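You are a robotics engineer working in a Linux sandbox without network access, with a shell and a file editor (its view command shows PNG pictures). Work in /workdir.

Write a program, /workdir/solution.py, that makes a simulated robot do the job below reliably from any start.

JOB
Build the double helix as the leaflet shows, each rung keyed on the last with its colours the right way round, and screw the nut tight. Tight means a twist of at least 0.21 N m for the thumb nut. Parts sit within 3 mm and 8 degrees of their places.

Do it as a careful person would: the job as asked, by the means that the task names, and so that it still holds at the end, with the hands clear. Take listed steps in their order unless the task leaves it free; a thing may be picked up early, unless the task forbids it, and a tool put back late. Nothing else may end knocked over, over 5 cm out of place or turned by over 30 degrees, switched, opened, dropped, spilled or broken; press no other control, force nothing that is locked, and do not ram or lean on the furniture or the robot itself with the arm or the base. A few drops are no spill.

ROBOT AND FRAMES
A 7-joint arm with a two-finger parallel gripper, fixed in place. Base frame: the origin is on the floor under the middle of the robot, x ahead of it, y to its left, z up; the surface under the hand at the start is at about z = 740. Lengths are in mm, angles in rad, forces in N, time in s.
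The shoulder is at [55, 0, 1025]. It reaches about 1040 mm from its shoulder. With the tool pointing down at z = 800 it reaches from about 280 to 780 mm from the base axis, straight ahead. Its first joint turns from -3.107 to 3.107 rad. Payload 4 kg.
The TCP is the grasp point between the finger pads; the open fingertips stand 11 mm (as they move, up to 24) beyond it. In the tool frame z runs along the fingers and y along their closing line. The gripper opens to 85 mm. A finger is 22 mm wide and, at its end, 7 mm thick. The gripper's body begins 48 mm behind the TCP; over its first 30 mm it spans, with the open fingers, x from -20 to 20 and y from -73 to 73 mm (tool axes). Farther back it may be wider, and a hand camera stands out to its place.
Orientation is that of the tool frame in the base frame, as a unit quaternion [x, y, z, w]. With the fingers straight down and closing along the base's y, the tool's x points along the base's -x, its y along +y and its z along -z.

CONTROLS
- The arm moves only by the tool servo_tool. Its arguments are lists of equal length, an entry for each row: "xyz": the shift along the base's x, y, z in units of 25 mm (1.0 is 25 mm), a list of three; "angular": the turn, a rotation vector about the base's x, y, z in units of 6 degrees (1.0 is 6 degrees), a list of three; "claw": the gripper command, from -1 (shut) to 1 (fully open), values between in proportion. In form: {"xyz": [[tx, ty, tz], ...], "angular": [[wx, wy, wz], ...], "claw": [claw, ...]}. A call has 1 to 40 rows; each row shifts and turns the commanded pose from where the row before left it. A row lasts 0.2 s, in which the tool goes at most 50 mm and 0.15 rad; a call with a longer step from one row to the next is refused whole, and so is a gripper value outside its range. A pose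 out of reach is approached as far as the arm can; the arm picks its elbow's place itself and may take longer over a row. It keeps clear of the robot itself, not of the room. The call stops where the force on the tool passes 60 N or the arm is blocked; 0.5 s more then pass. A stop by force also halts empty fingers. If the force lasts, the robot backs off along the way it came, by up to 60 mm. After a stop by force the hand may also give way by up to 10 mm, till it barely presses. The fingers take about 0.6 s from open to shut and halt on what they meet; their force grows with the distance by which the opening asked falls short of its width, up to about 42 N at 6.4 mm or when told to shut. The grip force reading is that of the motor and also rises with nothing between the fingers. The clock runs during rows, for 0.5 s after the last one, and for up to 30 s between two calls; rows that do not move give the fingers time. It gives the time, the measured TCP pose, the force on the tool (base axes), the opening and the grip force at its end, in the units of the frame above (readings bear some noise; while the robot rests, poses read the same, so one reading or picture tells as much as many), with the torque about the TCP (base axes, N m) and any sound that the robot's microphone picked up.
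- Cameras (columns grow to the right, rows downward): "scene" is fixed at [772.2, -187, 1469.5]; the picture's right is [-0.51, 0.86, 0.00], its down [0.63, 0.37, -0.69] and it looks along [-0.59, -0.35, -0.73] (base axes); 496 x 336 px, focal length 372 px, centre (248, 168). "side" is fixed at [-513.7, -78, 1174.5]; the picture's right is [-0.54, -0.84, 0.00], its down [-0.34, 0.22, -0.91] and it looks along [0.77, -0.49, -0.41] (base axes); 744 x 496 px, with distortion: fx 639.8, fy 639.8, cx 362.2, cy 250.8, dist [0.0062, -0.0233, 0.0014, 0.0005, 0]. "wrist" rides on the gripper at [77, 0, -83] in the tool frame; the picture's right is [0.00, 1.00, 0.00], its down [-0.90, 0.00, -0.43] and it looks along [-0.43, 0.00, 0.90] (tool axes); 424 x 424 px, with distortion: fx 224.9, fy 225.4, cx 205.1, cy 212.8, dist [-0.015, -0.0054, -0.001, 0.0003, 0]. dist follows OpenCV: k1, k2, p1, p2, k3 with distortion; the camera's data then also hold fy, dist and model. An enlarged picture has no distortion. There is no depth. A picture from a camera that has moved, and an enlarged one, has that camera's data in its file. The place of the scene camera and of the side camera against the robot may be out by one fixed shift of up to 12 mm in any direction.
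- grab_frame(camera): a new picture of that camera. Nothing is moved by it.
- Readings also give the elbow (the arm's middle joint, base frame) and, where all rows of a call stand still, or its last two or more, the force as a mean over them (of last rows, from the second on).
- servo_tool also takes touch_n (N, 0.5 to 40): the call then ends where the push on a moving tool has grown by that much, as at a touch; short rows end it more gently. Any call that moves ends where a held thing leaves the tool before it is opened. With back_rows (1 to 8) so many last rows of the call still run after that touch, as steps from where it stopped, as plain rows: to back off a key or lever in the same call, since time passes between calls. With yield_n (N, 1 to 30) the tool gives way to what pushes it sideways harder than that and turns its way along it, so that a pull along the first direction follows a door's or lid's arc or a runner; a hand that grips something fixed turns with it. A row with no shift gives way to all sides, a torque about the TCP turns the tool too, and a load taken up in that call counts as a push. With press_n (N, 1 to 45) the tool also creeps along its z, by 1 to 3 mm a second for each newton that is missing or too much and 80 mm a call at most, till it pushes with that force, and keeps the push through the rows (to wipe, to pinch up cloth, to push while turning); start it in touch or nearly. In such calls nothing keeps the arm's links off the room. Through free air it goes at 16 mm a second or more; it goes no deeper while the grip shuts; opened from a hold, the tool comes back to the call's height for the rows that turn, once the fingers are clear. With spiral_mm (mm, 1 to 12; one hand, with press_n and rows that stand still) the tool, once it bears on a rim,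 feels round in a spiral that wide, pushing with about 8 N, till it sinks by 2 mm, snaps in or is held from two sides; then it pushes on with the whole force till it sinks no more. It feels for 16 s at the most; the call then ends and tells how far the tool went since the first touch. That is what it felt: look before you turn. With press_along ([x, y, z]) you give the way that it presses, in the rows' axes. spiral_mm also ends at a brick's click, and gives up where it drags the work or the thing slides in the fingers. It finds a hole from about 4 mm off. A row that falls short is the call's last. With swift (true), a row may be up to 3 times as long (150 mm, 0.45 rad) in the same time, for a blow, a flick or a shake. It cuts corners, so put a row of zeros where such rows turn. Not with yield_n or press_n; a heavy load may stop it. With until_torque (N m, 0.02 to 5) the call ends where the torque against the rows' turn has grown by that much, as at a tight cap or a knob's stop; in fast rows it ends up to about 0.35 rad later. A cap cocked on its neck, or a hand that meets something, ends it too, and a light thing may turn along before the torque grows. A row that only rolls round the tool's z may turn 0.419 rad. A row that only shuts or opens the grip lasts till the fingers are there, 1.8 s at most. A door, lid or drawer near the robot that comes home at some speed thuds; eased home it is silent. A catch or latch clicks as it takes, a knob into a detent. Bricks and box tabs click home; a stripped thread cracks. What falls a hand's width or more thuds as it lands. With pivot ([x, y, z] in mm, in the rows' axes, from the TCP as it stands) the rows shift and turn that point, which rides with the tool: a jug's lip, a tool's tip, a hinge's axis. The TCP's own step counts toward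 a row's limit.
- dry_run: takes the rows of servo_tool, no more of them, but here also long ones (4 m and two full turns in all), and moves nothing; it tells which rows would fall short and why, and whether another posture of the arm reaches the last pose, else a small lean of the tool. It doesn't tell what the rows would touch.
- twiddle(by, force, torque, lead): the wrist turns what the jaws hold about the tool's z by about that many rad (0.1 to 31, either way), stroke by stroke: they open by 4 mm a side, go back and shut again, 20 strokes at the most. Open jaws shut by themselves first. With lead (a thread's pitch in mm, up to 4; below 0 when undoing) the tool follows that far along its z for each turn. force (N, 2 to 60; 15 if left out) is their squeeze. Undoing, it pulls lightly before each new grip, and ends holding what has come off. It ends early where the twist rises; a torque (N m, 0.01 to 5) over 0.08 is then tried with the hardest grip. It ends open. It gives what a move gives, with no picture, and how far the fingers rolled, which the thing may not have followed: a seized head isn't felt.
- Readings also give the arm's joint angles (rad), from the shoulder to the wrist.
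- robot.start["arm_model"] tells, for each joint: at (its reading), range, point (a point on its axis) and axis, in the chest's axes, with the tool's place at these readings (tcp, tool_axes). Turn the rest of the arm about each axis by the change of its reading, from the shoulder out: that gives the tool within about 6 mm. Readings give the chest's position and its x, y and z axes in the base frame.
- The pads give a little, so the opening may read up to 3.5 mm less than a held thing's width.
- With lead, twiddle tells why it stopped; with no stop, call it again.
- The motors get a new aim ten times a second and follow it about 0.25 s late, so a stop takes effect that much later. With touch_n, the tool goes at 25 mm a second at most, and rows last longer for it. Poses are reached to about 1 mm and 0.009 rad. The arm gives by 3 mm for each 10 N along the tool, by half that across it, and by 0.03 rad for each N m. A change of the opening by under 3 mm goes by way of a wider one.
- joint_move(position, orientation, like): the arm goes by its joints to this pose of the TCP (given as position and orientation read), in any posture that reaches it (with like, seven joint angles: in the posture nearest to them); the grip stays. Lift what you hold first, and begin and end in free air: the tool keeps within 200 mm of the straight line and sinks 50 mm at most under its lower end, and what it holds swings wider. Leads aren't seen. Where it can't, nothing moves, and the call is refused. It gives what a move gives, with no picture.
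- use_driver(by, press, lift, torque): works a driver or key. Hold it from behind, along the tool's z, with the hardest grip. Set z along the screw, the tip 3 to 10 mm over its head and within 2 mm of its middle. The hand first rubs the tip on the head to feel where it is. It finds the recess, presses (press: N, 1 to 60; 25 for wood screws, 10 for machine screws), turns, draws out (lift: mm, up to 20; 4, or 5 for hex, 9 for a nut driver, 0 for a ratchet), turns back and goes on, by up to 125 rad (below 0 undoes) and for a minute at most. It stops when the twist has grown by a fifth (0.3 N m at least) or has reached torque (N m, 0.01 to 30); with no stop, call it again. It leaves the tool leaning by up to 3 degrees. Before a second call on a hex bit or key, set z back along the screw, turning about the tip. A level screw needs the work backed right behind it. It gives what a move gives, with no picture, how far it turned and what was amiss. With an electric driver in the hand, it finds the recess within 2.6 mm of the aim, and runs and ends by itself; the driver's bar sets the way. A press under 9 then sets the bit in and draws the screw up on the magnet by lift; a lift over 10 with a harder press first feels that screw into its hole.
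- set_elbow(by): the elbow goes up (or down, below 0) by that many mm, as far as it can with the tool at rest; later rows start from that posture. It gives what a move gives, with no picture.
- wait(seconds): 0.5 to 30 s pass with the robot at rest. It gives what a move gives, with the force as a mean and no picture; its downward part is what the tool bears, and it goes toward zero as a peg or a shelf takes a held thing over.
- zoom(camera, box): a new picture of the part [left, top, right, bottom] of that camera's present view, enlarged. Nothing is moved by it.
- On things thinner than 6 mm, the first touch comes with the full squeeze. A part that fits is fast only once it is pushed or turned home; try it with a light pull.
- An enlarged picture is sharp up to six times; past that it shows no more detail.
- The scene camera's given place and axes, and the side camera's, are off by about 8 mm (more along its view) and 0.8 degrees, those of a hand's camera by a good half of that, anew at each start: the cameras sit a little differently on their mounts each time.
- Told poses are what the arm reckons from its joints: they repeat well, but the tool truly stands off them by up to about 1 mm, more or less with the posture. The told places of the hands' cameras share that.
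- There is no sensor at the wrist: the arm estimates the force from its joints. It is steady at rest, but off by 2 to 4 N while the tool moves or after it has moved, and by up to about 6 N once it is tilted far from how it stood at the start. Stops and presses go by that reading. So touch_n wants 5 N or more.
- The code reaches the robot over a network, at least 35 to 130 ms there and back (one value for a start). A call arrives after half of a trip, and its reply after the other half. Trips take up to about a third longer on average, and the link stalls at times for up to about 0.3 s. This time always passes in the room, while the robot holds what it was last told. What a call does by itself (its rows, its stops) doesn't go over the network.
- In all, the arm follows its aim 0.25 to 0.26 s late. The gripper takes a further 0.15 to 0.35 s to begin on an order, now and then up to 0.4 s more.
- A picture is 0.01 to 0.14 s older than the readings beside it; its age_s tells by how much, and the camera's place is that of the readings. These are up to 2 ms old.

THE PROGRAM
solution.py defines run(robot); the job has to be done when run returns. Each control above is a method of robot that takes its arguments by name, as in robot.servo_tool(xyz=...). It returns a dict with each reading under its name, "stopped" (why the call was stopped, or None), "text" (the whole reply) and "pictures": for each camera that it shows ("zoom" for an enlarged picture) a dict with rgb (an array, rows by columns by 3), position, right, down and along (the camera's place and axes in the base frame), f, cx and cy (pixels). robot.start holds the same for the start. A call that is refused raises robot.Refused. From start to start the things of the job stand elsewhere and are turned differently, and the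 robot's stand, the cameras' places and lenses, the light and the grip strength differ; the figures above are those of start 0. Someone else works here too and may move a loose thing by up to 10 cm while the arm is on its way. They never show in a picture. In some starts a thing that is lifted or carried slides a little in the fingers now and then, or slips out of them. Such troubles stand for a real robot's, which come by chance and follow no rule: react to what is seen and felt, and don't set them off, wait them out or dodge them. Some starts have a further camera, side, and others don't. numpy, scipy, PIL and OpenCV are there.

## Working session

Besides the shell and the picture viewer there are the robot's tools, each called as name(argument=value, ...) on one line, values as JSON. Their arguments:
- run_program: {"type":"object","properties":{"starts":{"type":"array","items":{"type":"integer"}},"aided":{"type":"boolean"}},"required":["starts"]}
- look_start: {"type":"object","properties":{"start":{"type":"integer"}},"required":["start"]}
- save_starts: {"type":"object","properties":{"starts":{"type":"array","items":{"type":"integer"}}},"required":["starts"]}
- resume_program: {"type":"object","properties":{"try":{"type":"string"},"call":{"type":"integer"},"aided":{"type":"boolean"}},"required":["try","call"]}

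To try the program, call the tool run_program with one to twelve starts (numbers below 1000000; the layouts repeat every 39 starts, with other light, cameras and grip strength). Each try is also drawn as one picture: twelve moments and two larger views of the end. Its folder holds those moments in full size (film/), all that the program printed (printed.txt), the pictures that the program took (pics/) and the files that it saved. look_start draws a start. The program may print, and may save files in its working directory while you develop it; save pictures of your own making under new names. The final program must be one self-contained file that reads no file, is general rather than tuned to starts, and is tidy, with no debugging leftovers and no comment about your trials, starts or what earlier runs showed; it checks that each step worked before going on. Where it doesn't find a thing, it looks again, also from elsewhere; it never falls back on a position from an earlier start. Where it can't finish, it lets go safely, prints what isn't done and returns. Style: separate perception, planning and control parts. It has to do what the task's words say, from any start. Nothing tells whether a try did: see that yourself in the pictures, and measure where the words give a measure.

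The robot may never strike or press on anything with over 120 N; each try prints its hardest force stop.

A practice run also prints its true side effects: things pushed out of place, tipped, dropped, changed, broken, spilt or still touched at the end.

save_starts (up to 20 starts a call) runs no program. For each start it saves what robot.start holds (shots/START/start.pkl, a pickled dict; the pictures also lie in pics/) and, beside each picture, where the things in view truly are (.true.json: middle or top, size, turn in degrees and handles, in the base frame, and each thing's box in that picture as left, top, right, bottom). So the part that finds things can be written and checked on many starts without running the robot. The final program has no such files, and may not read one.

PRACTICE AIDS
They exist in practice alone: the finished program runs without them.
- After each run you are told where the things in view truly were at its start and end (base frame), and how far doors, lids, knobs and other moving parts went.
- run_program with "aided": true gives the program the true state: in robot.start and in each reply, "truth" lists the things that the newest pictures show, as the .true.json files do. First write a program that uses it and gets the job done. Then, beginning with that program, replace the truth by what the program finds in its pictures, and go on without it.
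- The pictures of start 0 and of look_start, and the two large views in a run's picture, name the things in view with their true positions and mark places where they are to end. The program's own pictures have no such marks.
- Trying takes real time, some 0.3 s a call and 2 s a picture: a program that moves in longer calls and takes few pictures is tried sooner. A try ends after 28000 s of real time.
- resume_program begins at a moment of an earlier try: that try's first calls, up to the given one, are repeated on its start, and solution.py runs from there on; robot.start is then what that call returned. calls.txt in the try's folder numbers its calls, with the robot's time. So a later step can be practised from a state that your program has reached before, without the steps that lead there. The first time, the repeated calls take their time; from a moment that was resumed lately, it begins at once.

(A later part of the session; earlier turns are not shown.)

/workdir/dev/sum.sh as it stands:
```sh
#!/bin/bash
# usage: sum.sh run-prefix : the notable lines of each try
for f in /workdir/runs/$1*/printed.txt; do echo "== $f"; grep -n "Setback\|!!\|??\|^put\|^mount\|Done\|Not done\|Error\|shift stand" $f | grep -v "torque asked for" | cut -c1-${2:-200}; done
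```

```bash
cd /workdir && dev/sum.sh 032 170 | sed 's/ e\[[^]]*\]//' | uniq | cut -c1-170 | head -70
```

```text
== /workdir/runs/032_start0/printed.txt
18:mount <-3.2 -4.8 1.7|0.2 0.2 0.4> <177.6 -559.2 740.4|0.0 0.0 -74.7> [0.28 0.27 0.24 0.24 0.26]
149:Setback: the red and yellow rung is not as it was seen.
221:put t604 <336.6 -516.0 768.8|0.0 -12.0 -74.6> F[-1.6, 1.7, 4.9] o31.9 j[-1.5  1.  -0.8  1.5  1.1  0.9 -1. ]   0.00 <-0.1 -0.3 0.4|-0.1 -0.1 0.3>
244:Done: all rungs sit in their places and the nut is tight.
== /workdir/runs/032_start13/printed.txt
18:mount <2.3 -0.3 -2.1|0.1 0.4 -0.0> <70.0 -382.5 739.6|0.0 0.0 -158.3> [0.29 0.27 0.20 0.23 0.27]
187:!! t464 <177.7 -346.7 930.3|0.1 19.7 -61.1> F[0.3, 0.1, -0.6] o0.0 j[-1.6  0.6 -0.6  1.6  0.3  1.4 -0.1] stopped in row 16: the held thing left t
188:?? short t464 <177.7 -346.7 930.3|0.1 19.7 -61.1> F[0.3, 0.1, -0.6] o0.0 j[-1.6  0.6 -0.6  1.6  0.3  1.4 -0.1] stopped in row 16: the held thing left the 
190:Setback: the fingers have closed: the green and blue rung is out of them.
201:Setback: the green and blue rung is not as it was seen.
219:put t569 <248.8 -434.2 802.2|58.6 -23.8 -39.1> F[-0.1, 2.9, -0.2] o0.0 j[-2.   1.4 -0.9  1.2  0.   1.4  1. ]   90.58 <-0.6 0.6 -0.3|-0.1 -0.0 0.2>
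237:put t635 <251.1 -479.0 780.5|63.2 -0.0 -51.5> F[0.8, 2.1, 0.4] o10.1 j[-1.9  1.5 -1.   0.9  0.1  1.6  0.5]   27.14 <-0.1 0.1 0.3|0.2 0.1 -0.0>
255:put t703 <251.4 -516.4 771.9|60.4 -0.1 -71.4> F[-1.4, 0.2, 3.2] o10.1 j[-2.1  1.5 -1.1  1.2  0.2  1.2  0.3]   29.31 <0.1 -0.2 1.2|0.2 0.0 -0.0>
308:Done: all rungs sit in their places and the nut is tight.
== /workdir/runs/032_start14/printed.txt
19:mount <0.1 -0.3 -2.4|-0.1 -0.3 0.2> <409.6 -382.4 739.8|0.0 0.0 -58.1> [0.38 0.29 0.22 0.25 0.32]
223:Done: all rungs sit in their places and the nut is tight.
== /workdir/runs/032_start16/printed.txt
18:mount <-0.8 4.9 -12.5|-0.1 0.4 -0.1> <220.4 -411.0 740.7|0.0 0.0 -69.1> [0.43 0.23 0.28 0.30 0.42]
22:?? short t77 <167.7 -562.3 844.5|0.1 15.7 62.9> F[17.3, 1.4, 32.9] o30.4 j[-1.7  0.8 -0.7  1.6  0.9  0.9  1.7]   <149.5 -565.9 824.4|-0.0 20.0 64.3> None
24:!! t79 <156.9 -578.6 853.4|-0.2 17.3 63.2> F[2.1, 0.1, 1.3] o30.4 j[-1.7  0.8 -0.7  1.5  1.   0.9  1.7] stopped in row 3: the force on the tool pa
25:?? short t79 <156.9 -578.6 853.4|-0.2 17.3 63.2> F[2.1, 0.1, 1.3] o30.4 j[-1.7  0.8 -0.7  1.5  1.   0.9  1.7] stopped in row 3: the force on the tool passe
33:put t98 <173.3 -570.7 769.6|0.2 19.8 0.0> F[1.2, 1.0, 5.3] o14.1 j[-1.4  1.1 -0.4  1.2  0.7  1.2  0.8]  ['stops so far: 1, the hardest at 73 N'] 0.00 <0
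198:Setback: no rung is seen in its place on the rod.
227:Setback: no red and yellow rung is within reach.
256:Setback: no red and yellow rung is within reach.
285:Setback: no red and yellow rung is within reach.
315:Setback: no red and yellow rung is within reach.
344:Setback: no red and yellow rung is within reach.
373:Setback: no red and yellow rung is within reach.
403:Setback: no red and yellow rung is within reach.
432:Setback: no red and yellow rung is within reach.
461:Setback: no red and yellow rung is within reach.
491:Setback: no red and yellow rung is within reach.
520:Setback: no red and yellow rung is within reach.
549:Setback: no red and yellow rung is within reach.
550:Not done: 2 rungs are not in place and the nut is not tight.
== /workdir/runs/032_start17/printed.txt
18:mount <-1.8 -0.3 2.3|0.1 -0.1 -0.4> <492.3 -319.8 739.9|0.0 0.0 -158.0> [0.33 0.32 0.25 0.26 0.35]
42:Setback: the fingers did not close on the green and blue rung.
209:Setback: the blue and green rung has slid in the fingers.
212:put t530 <352.7 -397.2 775.2|0.2 31.3 -89.8> F[3.0, 0.3, 4.2] o14.0 j[-0.9  1.1  0.4  1.1 -0.6  1.5 -0.2] stopped in row 10: the force on the tool c
244:put t618 <630.6 -93.3 770.4|-0.1 -23.2 -74.0> F[1.9, 1.3, 4.1] o30.8 j[ 0.3  0.9  0.5  1.5 -0.   0.6 -1.3] stopped in row 10: the force on the tool 
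267:Done: all rungs sit in their places and the nut is tight.
== /workdir/runs/032_start18/printed.txt
18:mount <-1.6 -1.7 4.8|0.0 -0.1 0.4> <168.8 -478.0 739.9|0.0 0.0 171.9> [0.42 0.42 0.19 0.27 0.35]
79:!! t202 <30.7 -470.3 957.4|0.3 19.6 -83.9> F[-0.2, -2.6, 1.6] o0.0 j[-1.7  0.7 -0.1  1.2  0.1  1.6  0.1] stopped in row 11: the held thing left
80:?? short t202 <30.7 -470.3 957.4|0.3 19.6 -83.9> F[-0.2, -2.6, 1.6] o0.0 j[-1.7  0.7 -0.1  1.2  0.1  1.6  0.1] stopped in row 11: the held thing left the t
82:Setback: the fingers have closed: the blue and green rung is out of them.
223:put t534 <421.2 -459.9 768.6|0.3 -23.0 14.6> F[-1.6, -0.5, 4.7] o32.0 j[-1.6  1.3 -1.1  1.4  0.9  0.9  0.7]   0.00 <0.7 0.1 0.6|-0.2 -0.0 0.1>
246:Done: all rungs sit in their places and the nut is tight.
== /workdir/runs/032_start19/printed.txt
18:mount <0.3 -0.9 -0.5|-0.0 0.1 0.2> <174.1 -595.9 740.4|0.0 0.0 -5.6> [0.42 0.48 0.23 0.31 0.35]
206:put t552 <391.6 -474.1 768.9|0.7 -11.4 -44.9> F[0.8, -1.2, 4.6] o31.9 j[-1.3  0.9 -0.5  1.6  0.6  0.6 -0.3]   0.00 <-0.4 0.2 0.3|0.0 -0.2 0.2>
229:Done: all rungs sit in their places and the nut is tight.
== /workdir/runs/032_start42/printed.txt
18:mount <-0.2 3.0 6.0|0.3 -0.1 -0.5> <121.8 -458.5 739.9|0.0 0.0 -96.9> [0.37 0.29 0.29 0.30 0.29]
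61:!! t165 <48.0 -633.3 1040.2|0.1 20.0 104.6> F[0.6, 1.0, -0.9] o0.0 j[-1.4  0.6  0.5  1.2 -0.4  1.1 -2.6] stopped in row 17: the held thing left
62:?? short t165 <48.0 -633.3 1040.2|0.1 20.0 104.6> F[0.6, 1.0, -0.9] o0.0 j[-1.4  0.6  0.5  1.2 -0.4  1.1 -2.6] stopped in row 17: the held thing left the t
64:Setback: the fingers have closed: the yellow and red rung is out of them.
183:Setback: the red and yellow rung is not as it was seen.
201:put t535 <-140.6 -478.0 773.5|59.7 0.1 48.1> F[0.2, -3.6, -0.5] o10.1 j[-1.5  1.3  0.1  0.9  0.6  1.7  2.3]   29.92 <0.2 -0.6 -0.2|-0.5 -0.1 0.1>
270:Done: all rungs sit in their places and the nut is tight.
```

View /workdir/runs/032_start16/film.png

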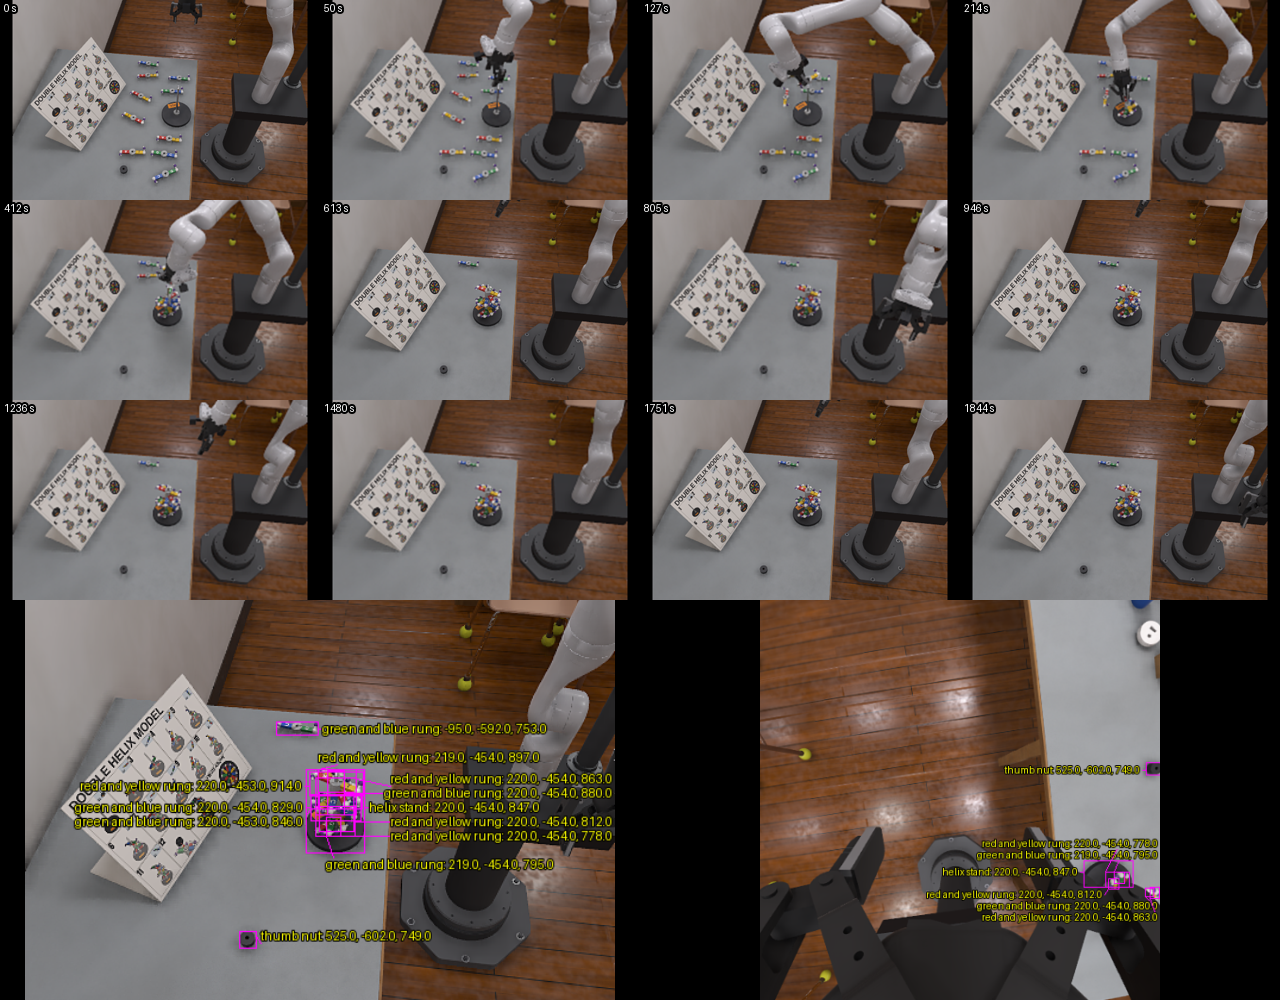

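```bash
cd /workdir && ls . src dev && wc -l src/*.py && sed -n 1,60p runs/032_start16/printed.txt | cut -c1-260
```

```text
.:
__pycache__
dev
pics
runs
shots
solution.py
src
src_before_fallen
src_v2
start0

dev:
a.png
b.png
ba.py
boot.py
build.sh
dbg.py
e1.py
e2.py
e3.py
e4.py
e5.py
e6.py
ed.py
fitrung.py
fitstand.py
head.py
leaf0.png
lib0.py
lib1.py
mkresume.py
o.png
p.pkl
scenes.png
sheet.py
state.py
sum.sh
t1.py
t10.py
t11.py
t12.py
t13.py
t14.py
t2.py
t3.py
t4.py
t5.py
t6.py
t7.py
t8.py
t9.py
t_detect.py
t_lay.py
t_reach.py
t_work.py
util.py
wrists.png
x1.py
x2.py
x3.py
x4.py
x5.py
x6.py
x7.py
x8.py

src:
0_head.py
a_geometry.py
b_shapes.py
c_parts.py
d_view.py
e_detect.py
e_fallen.py
f_calib.py
f_look.py
g_plan.py
h_control.py
i_job.py
    41 src/0_head.py
    84 src/a_geometry.py
   154 src/b_shapes.py
   119 src/c_parts.py
   153 src/d_view.py
   202 src/e_detect.py
    72 src/e_fallen.py
    25 src/f_calib.py
   198 src/f_look.py
   519 src/g_plan.py
   113 src/h_control.py
   494 src/i_job.py
  2174 total
travel True t6 <-57.8 -430.2 1136.1|-0.1 -20.2 -105.4> e[0. 0. 0.] F[-0.6, -0.9, 0.7] o85.1 j[-2.   0.1 -0.1  1.6  0.   1.2 -0. ]   [526.17 1.16 0.92 -0.00]
#0 nut travel True t11 <179.8 -412.9 1126.1|0.1 -42.7 -73.8> e[0. 0. 0.] F[-0.9, -1.0, 0.0] o85.1 j[-1.7 -0.2 -0.3  2.  -0.2  0.6  0.2]   [394.91 0.55 0.52 0.00]
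#1 nut #2 measure measure nut 0.82 <1.8 -1.5 -3.5|0.0 0.0 6.5> 0.00
travel True t15 <184.5 -428.3 1136.0|-0.2 -20.3 -73.8> e[0. 0. 0.] F[-1.0, 0.0, -0.4] o85.1 j[-1.7  0.1 -0.4  1.6  0.   1.2 -0. ]   [526.17 1.16 0.92 0.00]
travel True t20 <390.2 -299.7 1135.6|0.0 -20.2 -42.1> e[0. 0. 0.] F[-1.0, -1.2, -0.4] o85.1 j[-1.4  0.1 -0.7  1.6  0.1  1.2 -0.1]   [526.17 1.16 0.92 -0.00]
leaflet 1.00 <266.5 -754.2 735.0|0.1 0.6 163.4>
stock 4 <225.6 -418.4 740.0|0.0 0.0 -69.1> [[red <141.9 -599.7 739.9|0.0 0.0 -115.4>] [red <-6.4 -584.6 739.9|0.0 0.0 -80.6>] [green <439.4 -442.1 739.9|0.0 0.0 -93.2>] [green <-6.2 -422.2 739.9|0.0 0.0 89.3>] [red <365.2 -428.1 739.9|0.0 0.0 -91.4>] [red <446
travel True t40 <239.6 -383.5 1029.6|-0.1 20.4 69.0> e[0. 0. 0.] F[1.1, -0.2, 1.2] o85.1 j[-1.7  0.3 -1.   1.8  0.6  1.1  1.7]   [464.40 1.02 0.80 1.97]
#3 stand stand 0.85 0.86 <217.5 -415.1 728.0|0.0 0.1 -69.5>
travel True t46 <254.9 -419.0 1029.7|0.2 -0.2 0.1> e[0. 0. 0.] F[0.0, 1.0, 0.7] o85.1 j[-1.6  0.5 -0.8  1.4  0.3  1.4  0.9]   [558.88 1.33 0.97 1.14]
#4 stand stand 0.86 0.89 <220.0 -408.8 727.1|0.2 0.3 -69.4>
travel True t51 <234.8 -441.6 1030.1|-0.3 -14.2 -68.3> e[0. 0. 0.] F[0.8, -0.6, 0.3] o85.1 j[-1.6  0.3 -0.5  1.6  0.2  1.  -0.2]   [501.92 0.99 0.83 0.00]
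#5 stand stand 0.85 0.88 <223.7 -412.8 727.6|0.5 -0.0 -69.5>
travel True t57 <202.0 -439.9 1030.3|0.3 5.9 -137.2> e[0. 0. 0.] F[0.7, 0.3, 1.2] o85.1 j[-1.5  0.4 -0.2  1.4 -0.   1.4 -1.1]   [570.23 1.39 0.98 -1.06]
#6 stand stand 0.86 0.83 <223.3 -411.0 727.7|0.2 -0.3 -69.4>
travel True t62 <192.6 -402.5 1029.9|-0.4 20.0 154.3> e[0. 0. 0.] F[0.1, -1.4, -1.5] o85.1 j[-1.5  0.2 -0.   1.8 -0.3  1.  -2. ]   [464.40 1.02 0.80 -1.97]
#7 stand stand 0.86 0.82 <224.7 -414.5 728.5|-0.1 -0.1 -69.5>
mount <-0.8 4.9 -12.5|-0.1 0.4 -0.1> <220.4 -411.0 740.7|0.0 0.0 -69.1> [0.43 0.23 0.28 0.30 0.42]
leaflet 1.00 <260.8 -746.8 745.1|0.1 0.3 163.6>
stock 4 <220.4 -411.0 740.7|0.0 0.0 -69.1> [[red <135.2 -595.7 740.6|0.0 0.0 -115.7>] [red <358.9 -430.5 740.6|0.0 0.0 -91.7>] [green <435.2 -444.4 740.6|0.0 0.0 -93.3>] [red <-6.2 -582.6 740.6|0.0 0.0 -80.7>] [green <-6.5 -415.9 740.7|0.0 0.0 88.9>] [green <5
level 0 red <135.2 -595.7 740.6|0.0 0.0 -115.7>
?? short t77 <167.7 -562.3 844.5|0.1 15.7 62.9> e[0. 0. 0.] F[17.3, 1.4, 32.9] o30.4 j[-1.7  0.8 -0.7  1.6  0.9  0.9  1.7]   <149.5 -565.9 824.4|-0.0 20.0 64.3> None
travel False t78 <167.9 -561.8 844.2|0.3 15.9 63.1> e[0. 0. 0.] F[15.4, 4.9, 34.6] o30.4 j[-1.7  0.8 -0.7  1.6  0.9  0.9  1.7]   [498.09 0.54 0.46 2.04]
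!! t79 <156.9 -578.6 853.4|-0.2 17.3 63.2> e[  7.4 -12.7  29. ] F[2.1, 0.1, 1.3] o30.4 j[-1.7  0.8 -0.7  1.5  1.   0.9  1.7] stopped in row 3: the force on the tool passed its limit at 73 N (the readings are from after the stop); the commanded p ['stops so far
?? short t79 <156.9 -578.6 853.4|-0.2 17.3 63.2> e[0. 0. 0.] F[2.1, 0.1, 1.3] o30.4 j[-1.7  0.8 -0.7  1.5  1.   0.9  1.7] stopped in row 3: the force on the tool passed its limit at 73 N (the readings are from after the stop); the commanded p ['stops so far: 1
travel False t80 <156.8 -580.3 854.3|-1.2 19.8 63.0> e[0. 0. 0.] F[0.2, 0.5, 0.6] o30.4 j[-1.7  0.8 -0.7  1.6  1.   0.9  1.7]  ['stops so far: 1, the hardest at 73 N'] [498.09 0.54 0.46 2.04]
travel True t83 <149.1 -565.5 824.3|-0.0 19.9 64.3> e[0. 0. 0.] F[2.3, -0.6, 2.3] o30.4 j[-1.7  0.8 -0.6  1.7  1.1  0.8  1.6]  ['stops so far: 1, the hardest at 73 N'] [498.09 0.54 0.46 2.04]
#8 neighbours #9 measure measure red 0.95 <-0.4 -0.0 0.3|-0.0 -0.0 0.1> 1.00
shut t89 <149.1 -566.6 769.4|-0.1 19.9 63.2> e[ 0.  -0.3 -0.3] F[2.0, -0.1, 0.4] o14.1 j[-1.6  0.9 -0.6  1.7  1.2  0.7  1.5]  ['stops so far: 1, the hardest at 73 N']
#10 held held 0.93 <-21.5 0.4 38.4|-0.2 19.7 -0.0>
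travel True t95 <173.9 -571.4 824.3|0.2 19.6 0.0> e[0. 0. 0.] F[0.6, 0.9, 2.1] o14.1 j[-1.4  1.  -0.4  1.1  0.7  1.3  0.9]  ['stops so far: 1, the hardest at 73 N'] [618.91 1.20 0.88 1.06]
#11 held held 0.88 <-21.3 0.1 38.1|-0.2 19.7 -0.1>
put t98 <173.3 -570.7 769.6|0.2 19.8 0.0> e[0.  0.3 1.8] F[1.2, 1.0, 5.3] o14.1 j[-1.4  1.1 -0.4  1.2  0.7  1.2  0.8]  ['stops so far: 1, the hardest at 73 N'] 0.00 <0.0 0.4 0.3|0.1 0.1 0.0>
level 0 red <267.8 -610.0 740.5|0.0 0.0 65.9>
travel True t107 <281.5 -579.5 824.7|0.2 20.2 65.7> e[0. 0. 0.] F[-0.8, 0.4, 1.1] o29.6 j[-1.4  0.9 -0.6  1.4  1.   1.   1.5]  ['stops so far: 1, the hardest at 73 N'] [558.33 0.72 0.60 1.92]
#12 neighbours #13 measure measure red 0.96 <0.3 -0.1 0.2|0.0 0.0 0.1> 1.00
shut t112 <281.5 -579.1 769.4|-0.2 19.9 65.6> e[ 0.   0.  -0.1] F[1.2, 0.5, 3.2] o14.1 j[-1.4  1.  -0.6  1.4  1.1  0.9  1.5]  ['stops so far: 1, the hardest at 73 N']
#14 held held 0.91 <-21.2 0.6 38.3|-0.2 19.8 0.2>
travel True t121 <232.6 -442.6 1028.8|0.4 19.8 -68.5> e[0. 0. 0.] F[1.2, 0.2, 1.6] o14.1 j[-1.3  0.7 -0.3  1.   0.2  1.8 -0.1]  ['stops so far: 1, the hardest at 73 N'] [649.63 1.82 0.97 -0.00]
#15 held held 0.89 <-21.0 -0.3 37.6|-0.1 19.9 0.2>
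#16 stand stand 0.90 0.92 <220.3 -453.8 740.4|0.0 -0.0 -45.3>
travel True t125 <242.6 -476.9 1028.4|0.0 19.4 -45.5> e[0. 0. 0.] F[0.1, 2.5, 1.2] o14.1 j[-1.3  0.8 -0.4  0.8  0.3  1.9  0.2]  ['stops so far: 1, the hardest at 73 N'] [676.19 1.88 0.95 0.37]
#17 held held 0.84 <-21.0 -0.4 37.7|-0.5 19.8 0.1>
#18 stand stand 0.88 0.93 <220.5 -453.8 740.8|0.1 -0.0 -45.4>
#19 held held 0.85 <-21.6 0.2 37.7|-1.0 19.7 -0.0>
over tip t129 <243.3 -477.3 986.2|1.0 20.0 -45.1> e[-0.   0.2  0.1] F[0.2, -0.5, 1.9] o14.1 j[-1.3  0.8 -0.4  0.9  0.3  1.8  0.2]  ['stops so far: 1, the hardest at 73 N'] <-0.4 0.3 0.3|0.0 0.3 0.0>
#20 held held 0.84 <-21.3 0.0 37.8|-0.6 19.8 0.1>
threaded t131 <242.6 -477.6 970.9|1.1 19.9 -45.1> e[-0.7  0.1 -0.2] F[1.5, 0.0, 2.1] o14.1 j[-1.3  0.8 -0.4  0.9  0.3  1.8  0.2]  ['stops so far: 1, the hardest at 73 N'] 201.80
slide t139 <243.4 -478.1 804.2|0.8 19.7 -45.2> e[ 0.2 -0.6  1. ] F[-0.3, 0.6, 3.0] o14.1 j[-1.3  1.  -0.3  1.2  0.4  1.4  0.1]  ['stops so far: 1, the hardest at 73 N'] 34.95
#21 held held 0.79 <-21.4 -0.3 37.1|-0.1 19.9 0.1>
#22 held held 0.81 <-21.1 -0.4 37.5|-0.1 19.9 0.1>
seat t141 <242.8 -478.0 795.3|0.3 20.0 -45.4> e[-0.2 -0.5  2.8] F[0.2, 0.5, 4.6] o14.1 j[-1.3  1.  -0.3  1.2  0.4  1.4  0.1]  ['stops so far: 1, the hardest at 73 N'] 0.47
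#23 on_rod on rod 0.95 <0.6 -0.5 1.1|-0.3 -0.2 -0.2>
level 1 green <85.2 -444.5 740.6|0.0 0.0 -86.7>
travel True t150 <86.8 -477.5 825.8|0.0 19.9 -86.9> e[0. 0. 0.] F[0.0, 1.2, 1.9] o29.6 j[-1.7  0.9 -0.3  1.3  0.2  1.3 -0.1]  ['stops so far: 1, the hardest at 73 N'] [591.22 1.32 0.97 0.00]
#24 neighbours #25 measure measure green 0.97 <0.4 -0.0 0.4|0.0 0.1 0.1> 0.98
shut t156 <86.0 -479.1 769.9|0.0 19.9 -88.1> e[-0.  -0.1  0.1] F[-0.6, 1.2, 1.6] o14.1 j[-1.6  1.  -0.2  1.3  0.2  1.2 -0.2]  ['stops so far: 1, the hardest at 73 N']
#26 held held 0.90 <-21.5 -0.1 38.7|-0.1 19.7 0.0>
travel True t162 <253.4 -459.9 1029.2|0.4 19.7 -9.4> e[0. 0. 0.] F[0.8, 1.8, 1.9] o14.1 j[-1.3  0.7 -0.6  1.   0.6  1.8  0.6]  ['stops so far: 1, the hardest at 73 N'] [634.75 1.66 0.96 0.85]
#27 held held 0.88 <-20.6 -0.2 38.4|0.0 19.9 0.1>
```

```bash
cd /workdir && cat src/h_control.py src/i_job.py
```

```text
# --------------------------------------------------------------------------
# Control: the hand and the cameras
# --------------------------------------------------------------------------

class Hand:
    """Moves the tool. `aim` follows the commanded pose and `pose` the measured one."""

    def __init__(self, robot):
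        self.robot, self.claw = robot, 1.0
        self.take(robot.start, anchor=True)

    def take(self, reply, anchor=False):
        self.reply = reply
        self.pose = Pose(reply["position"], Rotation.from_quat(reply["orientation"]).as_matrix())
        self.opening, joints = reply["opening"], reply["joint angles"]
        self.roll, self.wound_up = joints[6], abs(joints[2]) > 1.2 or joints[5] < 0
        if anchor:
            self.aim = self.pose

    def follow(self, poses, step=40.0, **options):
        """Go through the poses, in rows of at most `step` mm. Tells whether the last one was reached."""
        rows, last = [], self.aim
        for pose in poses:
            shift, spin = pose.p - last.p, rotvec(pose.R @ last.R.T)
            count = int(max(np.linalg.norm(shift) / step, np.linalg.norm(spin) / 0.14)) + 1
            rows += [(shift / count, spin / count)] * count
            last = pose
        for i in range(0, len(rows), 40):
            shifts, spins = (np.array(column) for column in zip(*rows[i:i + 40]))
            for shift, spin in zip(shifts, spins):
                self.aim = Pose(self.aim.p + shift, turn(spin) @ self.aim.R)
            self.take(self.robot.servo_tool(xyz=(shifts / 25).tolist(), angular=(spins / np.radians(6)).tolist(),
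                                            claw=[self.claw] * len(shifts), **options))
            if self.reply["stopped"] or "out of reach" in self.reply["text"] or self.pose.gap(self.aim)[0] > 6:
                self.aim = self.pose
                return False
        return True

    def go(self, pose, step=25.0):
        return self.follow([pose], step)

    def steer(self, pose, step=10.0):
        """A move through free air; part of what the tool misses by is made up in the next move."""
        reached = self.go(pose, step)
        self.aim = Pose(self.aim.p + 0.6 * (self.pose.p - self.aim.p),
                        turn(0.4 * rotvec(self.pose.R @ self.aim.R.T)) @ self.aim.R)
        return reached

    def feel(self, pose, step, force):
        """A straight move that ends at a touch. Tells whether it got through without one."""
        start = self.aim
        if self.follow([pose], step, touch_n=force):
            return True
        if "row's line" in (self.reply["stopped"] or ""):
            way = pose.p - start.p
            share = (self.pose.p - start.p) @ way / max(way @ way, 1e-9)
            spin = np.clip(share, 0, 1) * rotvec(pose.R @ start.R.T)
            self.aim = Pose(start.p + share * way, turn(spin) @ start.R)
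        return False

    def change_posture(self, joints):
        """Keep the pose, but hold it with joint angles like these."""
        try:
            self.take(self.robot.joint_move(position=self.reply["position"], orientation=self.reply["orientation"],
                                            like=list(map(float, joints))), anchor=True)
        except self.robot.Refused as refusal:
            print(f"The arm keeps its posture: {refusal}")

    def settle(self):
        self.take(self.robot.wait(seconds=0.6), anchor=True)

    def open_to(self, opening):
        self.claw = float(np.clip(opening / 42.5 - 1, -1, 1))
        still = [[0.0, 0.0, 0.0]] * 2
        self.take(self.robot.servo_tool(xyz=still, angular=still, claw=[self.claw] * 2))

    def shut(self):
        self.open_to(0)

    def twiddle(self, by, torque):
        """Turn the nut; the fingers end open. Tells whether the twist rose to that torque."""
        self.take(self.robot.twiddle(by=by, force=15, torque=torque, lead=np.sign(by) * THREAD_PITCH), anchor=True)
        self.claw = min(self.opening / 42.5 - 1, 1.0)
        return "torque asked for" in (self.reply["stopped"] or "")


class Eyes:
    """Takes pictures; those of the wrist camera come with the calibrated mount and the fingers' outline."""

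    def __init__(self, robot, hand):
        self.robot, self.hand = robot, hand
        self.mount, self.calibrated = Pose(), False
        self.first = View(robot.start["pictures"]["wrist"])
        self.camera = hand.pose.inv() @ self.first.told

    def wrist_view(self, picture, screens):
        fingers = finger_screens(self.hand.opening, 1.0 if self.calibrated else 9.0)
        return View(picture, self.mount, [(fingers, self.hand.pose), *screens])

    def frame(self, camera="wrist", screens=()):
        picture = self.robot.grab_frame(camera=camera)["pictures"][camera]
        return self.wrist_view(picture, screens) if camera == "wrist" else View(picture)

    def close_up(self, points, margin, screens=()):
        """An enlarged picture of the wrist camera around the points, with `margin` mm to spare."""
        local = (self.hand.pose @ self.camera @ self.mount).inv()(np.atleast_2d(points))
        uv, spare = self.first.pixels(local), margin * self.first.f / np.maximum(local[:, 2:], 30)
        low, high = (uv - spare).min(0), (uv + spare).max(0)
        size = np.array(self.first.rgb.shape[1::-1])
        side = np.clip((high - low).max(), size.max() / 6, size.min())
        corner = np.clip((low + high - side) / 2, 0, size - side)
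        box = np.clip([*corner, *(corner + side)], 0, size.max()).round(1).tolist()
        return self.wrist_view(self.robot.zoom(camera="wrist", box=box)["pictures"]["zoom"], screens)
# --------------------------------------------------------------------------
# The job
# --------------------------------------------------------------------------

SNUG, TIGHT = 0.3, 0.38     # N m: the nut is run down to the first twist and checked with the second
ALOFT = 370.0               # the height over the table from which nothing is in the arm's way
MOST_STEPS = 200
MOST_SETBACKS = 12          # in a row, without another part going on


class Setback(Exception):
    """A step did not work out; the message tells what was seen or felt."""


class Builder:
    def __init__(self, robot):
        self.robot = robot
        self.hand = Hand(robot)
        self.eyes = Eyes(robot, self.hand)
        self.reach = Reach(robot.start)
        self.scene = Scene()
        self.look = Lookout(self.eyes, self.scene)
        self.middle = self.first_glance()
        self.views, self.inspected = [], []  # the last survey's pictures, and its closer looks: (place, things)
        self.doubtful = []                  # places where a part could not be taken
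        self.held = self.load = None        # the part in the fingers and its pose in the tool frame
        self.threaded = None                # the kind of a part that may be on the rod, but is not yet proven
        self.stale = True                   # whether the table has to be looked over again
        self.tight = False

    # ---- moving about

    def travel(self, goal):
        """Go to a pose by a clear route. An arm that has wound itself up is set right high over the table."""
        hand, aloft = self.hand, self.scene.table + ALOFT
        for attempt in range(3):
            if hand.wound_up and attempt and hand.aim.p[2] < aloft:
                self.rise(aloft + 20 - hand.aim.p[2])
            if hand.wound_up and hand.pose.p[2] > aloft:
                hand.change_posture(self.reach.easy_joints(hand.pose))
                trace("unwound", hand)
            load = self.load if self.held is not None and self.held.kind != "nut" else None
            legs = route(self.scene, self.reach, hand.aim, hand.roll, goal, hand.opening, load)
            if legs is None:
                raise Setback("there is no clear way for the hand")
            arrived = hand.follow([pose for leg in legs for pose in leg + leg[-1:]])
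            hand.settle()
            trace("travel", arrived, hand, self.reach.posture(goal))
            self.check_grip()
            if arrived:
                return
        raise Setback("the hand did not get where it was sent")

    def rise(self, by):
        self.hand.go(self.reach.within(self.hand.aim.raised(by)))

    # ---- finding things

    def first_glance(self):
        """The bearing of the work from the shoulder, as the fixed camera shows it."""
        view, ahead = self.eyes.frame("scene"), self.hand.pose.p
        found = [(pose, q) for _, pose, q in find_rungs(view, TABLE_Z, ahead, 850)]
        places = [pose.p for pose, q in found + find_stand(view, TABLE_Z, ahead, 850) if q > 0.6] or [ahead]
        facing = bearing(ahead - self.reach.shoulder)
        sides = [wrap(bearing(p - self.reach.shoulder) - facing) for p in places]
        return facing + float(np.mean(np.percentile(sides, (10, 90))))

    def survey(self):
        """Look over the table, from more and more places until nothing is missing."""
        scene, look, hand = self.scene, self.look, self.hand
        side = 1 if wrap(bearing(hand.pose.p - self.reach.shoulder) - self.middle) > 0 else -1
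        doubtful = self.doubtful + [t.middle for t in scene.things if t.fallen]
        self.views, self.inspected, stands, nut = [], [], [], None
        for pose in viewpoints(self.reach, scene.table, self.middle, side):
            self.travel(pose)
            if hand.opening < 80:
                hand.open_to(85)
            view = self.eyes.frame()
            self.views.append(view)
            stands += look.stands(view, view.pose.p, 400)
            nut = nut or look.nut(view, view.pose.p, 400)
            stand, q = max(stands, key=lambda f: f[1], default=(None, 0))
            if q >= SURE and (scene.stand is None or np.linalg.norm(stand.p - scene.stand.p) > 12):
                scene.stand = Pose.flat((*stand.p[:2], scene.table), stand.yaw)
            if len(self.views) >= 4 and scene.stand is not None:
                if len(self.views) == 4 or scene.leaflet is None:
                    look.leaflet([*self.views[1:], self.eyes.frame("scene")])
                scene.things = [nut] if nut else []
                unsure = look.take_stock(self.views)
                if self.eyes.calibrated:
                    self.clear_up(doubtful, unsure + [scene.stand.p])
                if not scene.missing():
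                    break
        if scene.stand is None:
            raise Setback("the stand is not to be seen")
        scene.mark_ground(self.reach.shoulder)
        self.stale, self.doubtful = False, []

    def clear_up(self, doubtful, unsure):
        """Inspect the places where something went amiss and, while a part is missing, those where it may lie."""
        scene = self.scene
        for place, things in self.inspected:
            scene.correct(place, things)
        for k, place in enumerate(doubtful + unsure):
            settled = [p for p, _ in self.inspected] + [t.middle for _, things in self.inspected for t in things]
            if (k < len(doubtful) or scene.missing()) and all(np.linalg.norm((p - place)[:2]) > 25 for p in settled):
                self.inspected.append((place, self.inspect(place)))

    def inspect(self, place):
        """Look at a place from all round and note what lies there, whichever way up."""
        scene, views = self.scene, []
        for pose in inspection_poses(scene, self.reach, place):
            self.travel(pose)
            views.append(self.eyes.close_up((*place[:2], scene.table + 15), 110, self.look.screens()))
            if len(views) >= 3:
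                things = self.look.from_all_round(views, place)
                scene.correct(place, things)
                if not scene.missing():
                    break
        return things

    def calibrate(self):
        """Find the wrist camera's true place from views of the stand from all sides."""
        sightings = []
        for pose in calibration_poses(self.reach, self.scene.stand):
            self.travel(pose)
            sightings += filter(None, [self.look.stand()])
        if len(sightings) < 4:
            raise Setback("the stand was not seen from all sides")
        mount, stand, misses = calibrate(sightings, self.scene.stand)
        if max(misses) > 0.7 and len(sightings) > 4:
            del sightings[int(np.argmax(misses))]
            mount, stand, misses = calibrate(sightings, self.scene.stand)
        trace("mount", mount, stand, misses)
        if max(misses) > 0.7:
            raise Setback("the views of the stand do not agree")
        self.eyes.mount, self.eyes.calibrated = mount, True
        self.scene.stand, self.scene.table = stand, stand.p[2]
        for view in self.views:
            view.mount = mount
        self.look.leaflet(self.views[1:])
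        self.look.take_stock(self.views)

    # ---- taking and putting down

    def lost_hold(self):
        return self.held is not None and self.hand.opening < self.held.width(self.load) - 6

    def check_grip(self):
        if self.lost_hold():
            raise Setback(f"the fingers have closed: the {self.held.name} is out of them")

    def measure_load(self):
        self.check_grip()
        load = self.look.held(self.held, self.load)
        if load is None:
            raise Setback(f"the {self.held.name} is not seen in the fingers")
        self.load = load

    def grasp(self, part, grip):
        """Come down on a part that has just been measured, and shut the fingers on it."""
        hand = self.hand
        hand.steer(short_of(part, grip, 28), 20)
        hand.steer(short_of(part, grip, 24))
        if not hand.feel(grip, 6, 10):
            hand.go(short_of(part, hand.aim, 40))
            raise Setback(f"the fingers met something over the {part.name}")
        hand.shut()
        trace("shut", hand)
        load = hand.pose.inv() @ part.pose
        if abs(hand.opening - part.width(load)) > 3.5:
            raise Setback(f"the fingers did not close on the {part.name}")
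        self.held, self.load = part, load

    def take(self, thing, colour):
        """Pick a part up from the table; a rung, if it can be, by its arm of that colour."""
        scene, reach, hand = self.scene, self.reach, self.hand
        self.doubtful, way = [thing.middle], best_grip(scene, reach, thing, colour)
        for _ in range(3):
            if way.grip is None:
                raise Setback(f"there is no way for the hand to take the {thing.name}")
            hand.open_to(way.opening)
            self.travel(reach.within(short_of(thing, way.grip, HOVER)))
            self.look.neighbours(thing.pose.p)
            if not self.look.measure(thing):
                raise Setback(f"the {thing.name} is not as it was seen")
            way = best_grip(scene, reach, thing, colour, hand.pose)
            if way.grip is not None and lined_up(reach, thing, way, hand.pose):
                break
        else:
            raise Setback(f"no way of taking the {thing.name} holds at a closer look")
        if abs(hand.opening - way.opening) > 3:
            hand.open_to(way.opening)
        self.grasp(Thing(way.kind, thing.by_arm(way.kind), thing.fallen), way.grip)
        scene.things, self.doubtful = [t for t in scene.things if t is not thing], []
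        hand.go(short_of(thing, way.grip, HOVER if thing.fallen else 30), 10)
        self.measure_load()

    def put_down(self, colour=None, keep_off=()):
        """Lay the held part on a bare place of the table where it can be taken for the rod, by that arm."""
        hand, part = self.hand, self.held
        again = nut_grip(0) if part.kind == "nut" else part.pose.inv() @ part.by_arm(colour or part.kind) @ RUNG_GRIP
        for lean in np.multiply(MOST_LEAN, (1, 0.7, 0.4)):
            release = set_down(part, self.load, lean) @ self.load.inv()
            spot = free_spot(self.scene, self.reach, part, release, again, hand.pose.p, keep_off)
            if spot is not None:
                break
        else:
            raise Setback(f"there is no room to lay the {part.name} down")
        self.travel(self.reach.within(spot.raised(HOVER) @ release))
        self.load = self.look.held(part, self.load) or self.load
        rest = set_down(part, self.load, lean)
        goal, upright = spot @ rest @ self.load.inv(), rest.slant < 0.1
        hand.steer(goal.raised(35), 25)
        hand.feel(goal.raised(-1.5 * upright), 4, 7)
        trace("put", hand, np.degrees(rest.slant), (spot @ rest).inv() @ hand.pose @ self.load)
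        flat = upright and (hand.pose @ self.load).p[2] < self.scene.table + 3
        laid = Thing(part.kind, spot if flat else hand.pose @ self.load, fallen=not flat)
        hand.open_to(part.opening if upright else part.width(self.load) + LETTING_GO)
        self.scene.things.append(laid)
        self.held, self.stale = None, self.stale or not flat
        hand.go(self.reach.within(short_of(laid, hand.aim, HOVER)), 10 if laid.fallen else 25)

    def free_hand(self):
        """After a setback: take a part that is still held off the rod and lay it down, and come clear."""
        hand = self.hand
        if self.lost_hold():
            self.held = None
        if self.held is not None:
            if self.threaded and self.height() < ROD_TOP + 10:
                if not hand.feel(hand.aim.raised(ROD_TOP + 25 - self.height()), 5, 20):
                    self.check_grip()
                    self.held = None
        if self.held is not None:
            self.threaded = None
            self.put_down()
        elif hand.claw == -1:
            hand.open_to(max(hand.opening + 10, 24))
            self.rise(45)

    # ---- the stand

    def shift_stand(self):
        """Lift the stand by its rod to where the hand can work on it, if it is not there yet."""
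        scene, hand = self.scene, self.hand
        goal = stand_place(scene, self.reach)
        trace("shift stand", scene.stand, goal)
        if goal is None:
            raise Setback("there is no place for the stand where the hand can work on it")
        way = [(Drum(80, 0, 60), scene.stand.shifted(s * (goal.p - scene.stand.p))) for s in (0.5, 1)]
        for thing in scene.things:
            if any(solid.distance(at.inv()(thing.pose(thing.spine))).min() < 12 for solid, at in way):
                self.take(thing, thing.kind)
                self.put_down(keep_off=way)
                return
        hand.open_to(RUNG_OPENING)
        grip = rod_grip(scene, self.reach)
        self.travel(grip.shifted(-45 * grip.R[:, 2]))
        if self.look.stand() is None or rod_grip(scene, self.reach).gap(grip)[0] > 10:
            raise Setback("the stand is not where it was")
        grip = rod_grip(scene, self.reach)
        hand.steer(grip.shifted(-30 * grip.R[:, 2]))
        if not hand.feel(grip, 5, 8):
            raise Setback("the fingers met something at the rod")
        hand.shut()
        trace("rod", hand)
        if abs(hand.opening - 8) > 3.5:
            raise Setback("the fingers did not close on the rod")
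        there = grip.shifted(goal.p - scene.stand.p)
        hand.follow([grip.raised(9), grip.raised(9), there.raised(9), there.raised(9), there], 3)
        trace("rod there", hand)
        hand.open_to(RUNG_OPENING)
        scene.stand = scene.stand.shifted((hand.pose.p - grip.p) * (1, 1, 0))
        hand.go(hand.aim.shifted(-45 * grip.R[:, 2]))
        if self.look.stand() is None:
            raise Setback("the stand is not where it was put")

    def height(self):
        """How high the held part is on the stand."""
        return (self.hand.pose @ self.load).p[2] - self.scene.stand.p[2]

    def over_tip(self, place):
        """Bring the held part just over the rod's tip. `place(z)` is its pose at that height of the stand."""
        hand, scene = self.hand, self.scene
        for _ in range(3):
            before = scene.stand
            self.travel(self.reach.within(place(ROD_TOP + LOOK) @ self.load.inv()))
            self.measure_load()
            if self.look.stand([(self.held.model, hand.pose @ self.load)]) is None:
                raise Setback("the stand is not where it was")
            if scene.stand.gap(before)[0] < 10:
                break
            if not stand_is_workable(scene, self.reach):
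                raise Setback("the stand has moved out of the hand's reach")
        for heights in ((22, 12), (7, 3)):
            if not fit_for_rod(self.held, self.load):
                raise Setback(f"the {self.held.name} has slid in the fingers")
            for height in heights:
                hand.steer(place(ROD_TOP + height) @ self.load.inv())
            if height > 3:
                self.measure_load()
        trace("over tip", hand, place(ROD_TOP + 3).inv() @ hand.pose @ self.load)

    def thread(self, place, depth, force):
        """Set the held part on the rod, its underside at least `depth` below the tip."""
        for _ in range(3):
            self.over_tip(place)
            self.threaded = self.held.kind
            self.hand.feel(place(ROD_TOP - depth - 4) @ self.load.inv(), 3, force)
            self.measure_load()
            trace("threaded", self.hand, self.height())
            if self.height() < ROD_TOP - depth:
                return
            self.hand.go(self.hand.aim.raised(25), 10)
        raise Setback(f"the {self.held.name} does not go onto the rod")

    # ---- the rungs

    def lower_rung(self, place):
        """Carry the rung down the rod until its slot is over the keys below."""
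        hand, bottom = self.hand, seat(self.scene.levels).p[2]
        ease = np.zeros(3)
        for _ in range(5):
            through = hand.feel(place(bottom + 8).shifted(ease) @ self.load.inv(), 5, 14)
            trace("slide", hand, self.height())
            self.measure_load()
            if through:
                break
            ease += np.clip(0.15 * np.array(hand.reply["force"]), -0.6, 0.6) * (1, 1, 0)
            hand.go(place(self.height() + 2).shifted(ease) @ self.load.inv(), 3)
        else:
            raise Setback("the rung sticks on the rod")
        for yaw in (0, 0.05, -0.05, 0.11, -0.11):
            turned = Pose.flat((0, 0, 0), yaw) @ self.load.inv()
            hand.go(place(bottom + 6) @ turned, 3)
            hand.feel(place(bottom - 2) @ turned, 2, 7)
            self.measure_load()
            trace("seat", hand, self.height() - bottom)
            if self.height() < bottom + 1.5:
                return
        raise Setback("the rung does not go down over the keys")

    def make_room(self):
        """Move a part away that keeps the hand from the next rung."""
        pair, colour = in_the_way(self.scene, self.reach), STRAND[self.scene.levels]
        if pair is None:
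            raise Setback(f"no {colour} and {PARTNER[colour]} rung is within reach")
        blocker, thing = pair
        self.take(blocker, blocker.kind)
        self.put_down(keep_off=[(Drum(120, 0, 60), Pose(thing.middle))])

    def add_rung(self):
        scene, level = self.scene, self.scene.levels
        choice = choose_rung(scene, self.reach)
        if choice is None:
            self.make_room()
            return
        rung, colour = choice
        trace("level", level, colour, rung.pose)
        self.take(rung, colour)
        if self.held.kind != colour or not fit_for_rod(self.held, self.load):
            self.put_down(colour)
            return

        def place(z):
            return scene.stand @ Pose.flat(UP * z, strand_end(level, colour).yaw)

        self.thread(place, 8, 10)
        self.lower_rung(place)
        self.hand.open_to(24)
        self.held = None
        self.hand.go(self.hand.aim.raised(45))

    def check_rung(self):
        """Count the rung that went onto the rod if it sits in its place; else take it off again."""
        scene, hand, colour = self.scene, self.hand, self.threaded
        home = scene.stand @ strand_end(scene.levels, colour)
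        if (home @ RUNG_GRIP).raised(45).gap(hand.pose)[0] > 12:
            hand.open_to(24)
            self.travel((home @ RUNG_GRIP).raised(45))
        rung = self.look.on_rod(home)
        if rung is not None and rung.kind == colour and rung.pose.near(home, 2, 0.09):
            scene.levels, self.threaded = scene.levels + 1, None
            hand.go(hand.aim.shifted(home.R[:, 0] * 30))
        elif rung is None:
            self.threaded = None
            raise Setback("no rung is seen in its place on the rod")
        else:
            ends = [Thing(kind, rung.by_arm(kind)) for kind in rung.ends]
            part = min(ends, key=lambda end: carry_cost(scene, self.reach, end.pose))
            self.travel((part.pose @ RUNG_GRIP).raised(45))
            self.grasp(part, part.pose @ RUNG_GRIP)
            raise Setback("the rung does not sit in its place")

    # ---- the nut

    def add_nut(self):
        scene, hand = self.scene, self.hand
        nut = next((t for t in scene.things if t.kind == "nut"), None)
        if nut is None:
            raise Setback("the nut is not to be seen")
        self.take(nut, "nut")
        if not fit_for_rod(self.held, self.load):
            self.put_down()
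            return
        yaw = bearing(scene.stand.p - self.reach.shoulder) - self.load.inv().yaw
        self.thread(lambda z: Pose.flat(scene.stand.p + UP * z, yaw), 4.5, 6)
        hand.twiddle(2 * np.pi, SNUG)
        self.held = None

    def screw_nut(self):
        """Run the nut down and tighten it, setting the fingers true to it before each call."""
        scene, hand = self.scene, self.hand
        upright = nut_grip(bearing(scene.stand.p - self.reach.shoulder))
        if hand.pose.gap(Pose(scene.stand(UP * (ROD_TOP + 16)), hand.pose.R))[0] > 12:
            hand.open_to(NUT_OPENING)
            self.travel(self.reach.within(upright.shifted(scene.stand(UP * (ROD_TOP + 25)))))
        last, firm = np.inf, False
        for _ in range(12):
            nut = self.look.nut_on_rod()
            if nut is None:
                self.threaded = None
                raise Setback("the nut is not seen on the rod")
            height = nut.p[2] - scene.stand.p[2]
            seated = height < NUT_SEAT + 0.8
            trace("nut", height, hand)
            if firm and height > last - 0.3 and not seated:
                hand.twiddle(-np.pi / 2, SNUG)
            axes = tool_axes(hand.pose.yaw)
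            hand.steer(Pose(nut.p + upright.p, axes), 5)
            check = firm and seated
            firm, last = hand.twiddle(0.5 if check else 12, TIGHT if check else SNUG), height
            if check and firm:
                self.tight = True
                self.rise(90)
                return
        raise Setback("the nut does not come tight")

    # ---- the whole

    def step(self):
        scene = self.scene
        if self.held is not None or self.hand.claw == -1:
            self.free_hand()
        elif self.threaded == "nut":
            self.screw_nut()
        elif self.threaded:
            self.check_rung()
        elif self.stale:
            self.survey()
        elif not self.eyes.calibrated:
            self.calibrate()
        elif (fallen := choose_fallen(scene, self.reach)) is not None:
            self.take(fallen, fallen.kind)
            self.put_down()
        elif not stand_is_workable(scene, self.reach):
            self.shift_stand()
        elif scene.levels < len(STRAND):
            self.add_rung()
        else:
            self.add_nut()

    def build(self):
        setbacks = 0
        for _ in range(MOST_STEPS):
            levels = self.scene.levels
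            try:
                self.step()
            except (Setback, self.robot.Refused) as setback:
                print(f"Setback: {setback}.")
                self.stale, setbacks = True, setbacks + 1
            setbacks *= self.scene.levels == levels
            if self.tight or setbacks > MOST_SETBACKS:
                break

    def stop(self):
        """Let go safely and come clear."""
        try:
            self.free_hand()
        except (Setback, self.robot.Refused):
            if self.held is not None:
                self.hand.feel(self.hand.aim.raised(self.scene.table + 27 - self.hand.aim.p[2]), 5, 7)
            self.hand.open_to(self.hand.opening + 12)
        self.rise(80)


def run(robot):
    builder = Builder(robot)
    builder.build()
    if builder.tight:
        print("Done: all rungs sit in their places and the nut is tight.")
    else:
        builder.stop()
        print(f"Not done: {len(STRAND) - builder.scene.levels} rungs are not in place and the nut is not tight.")
```

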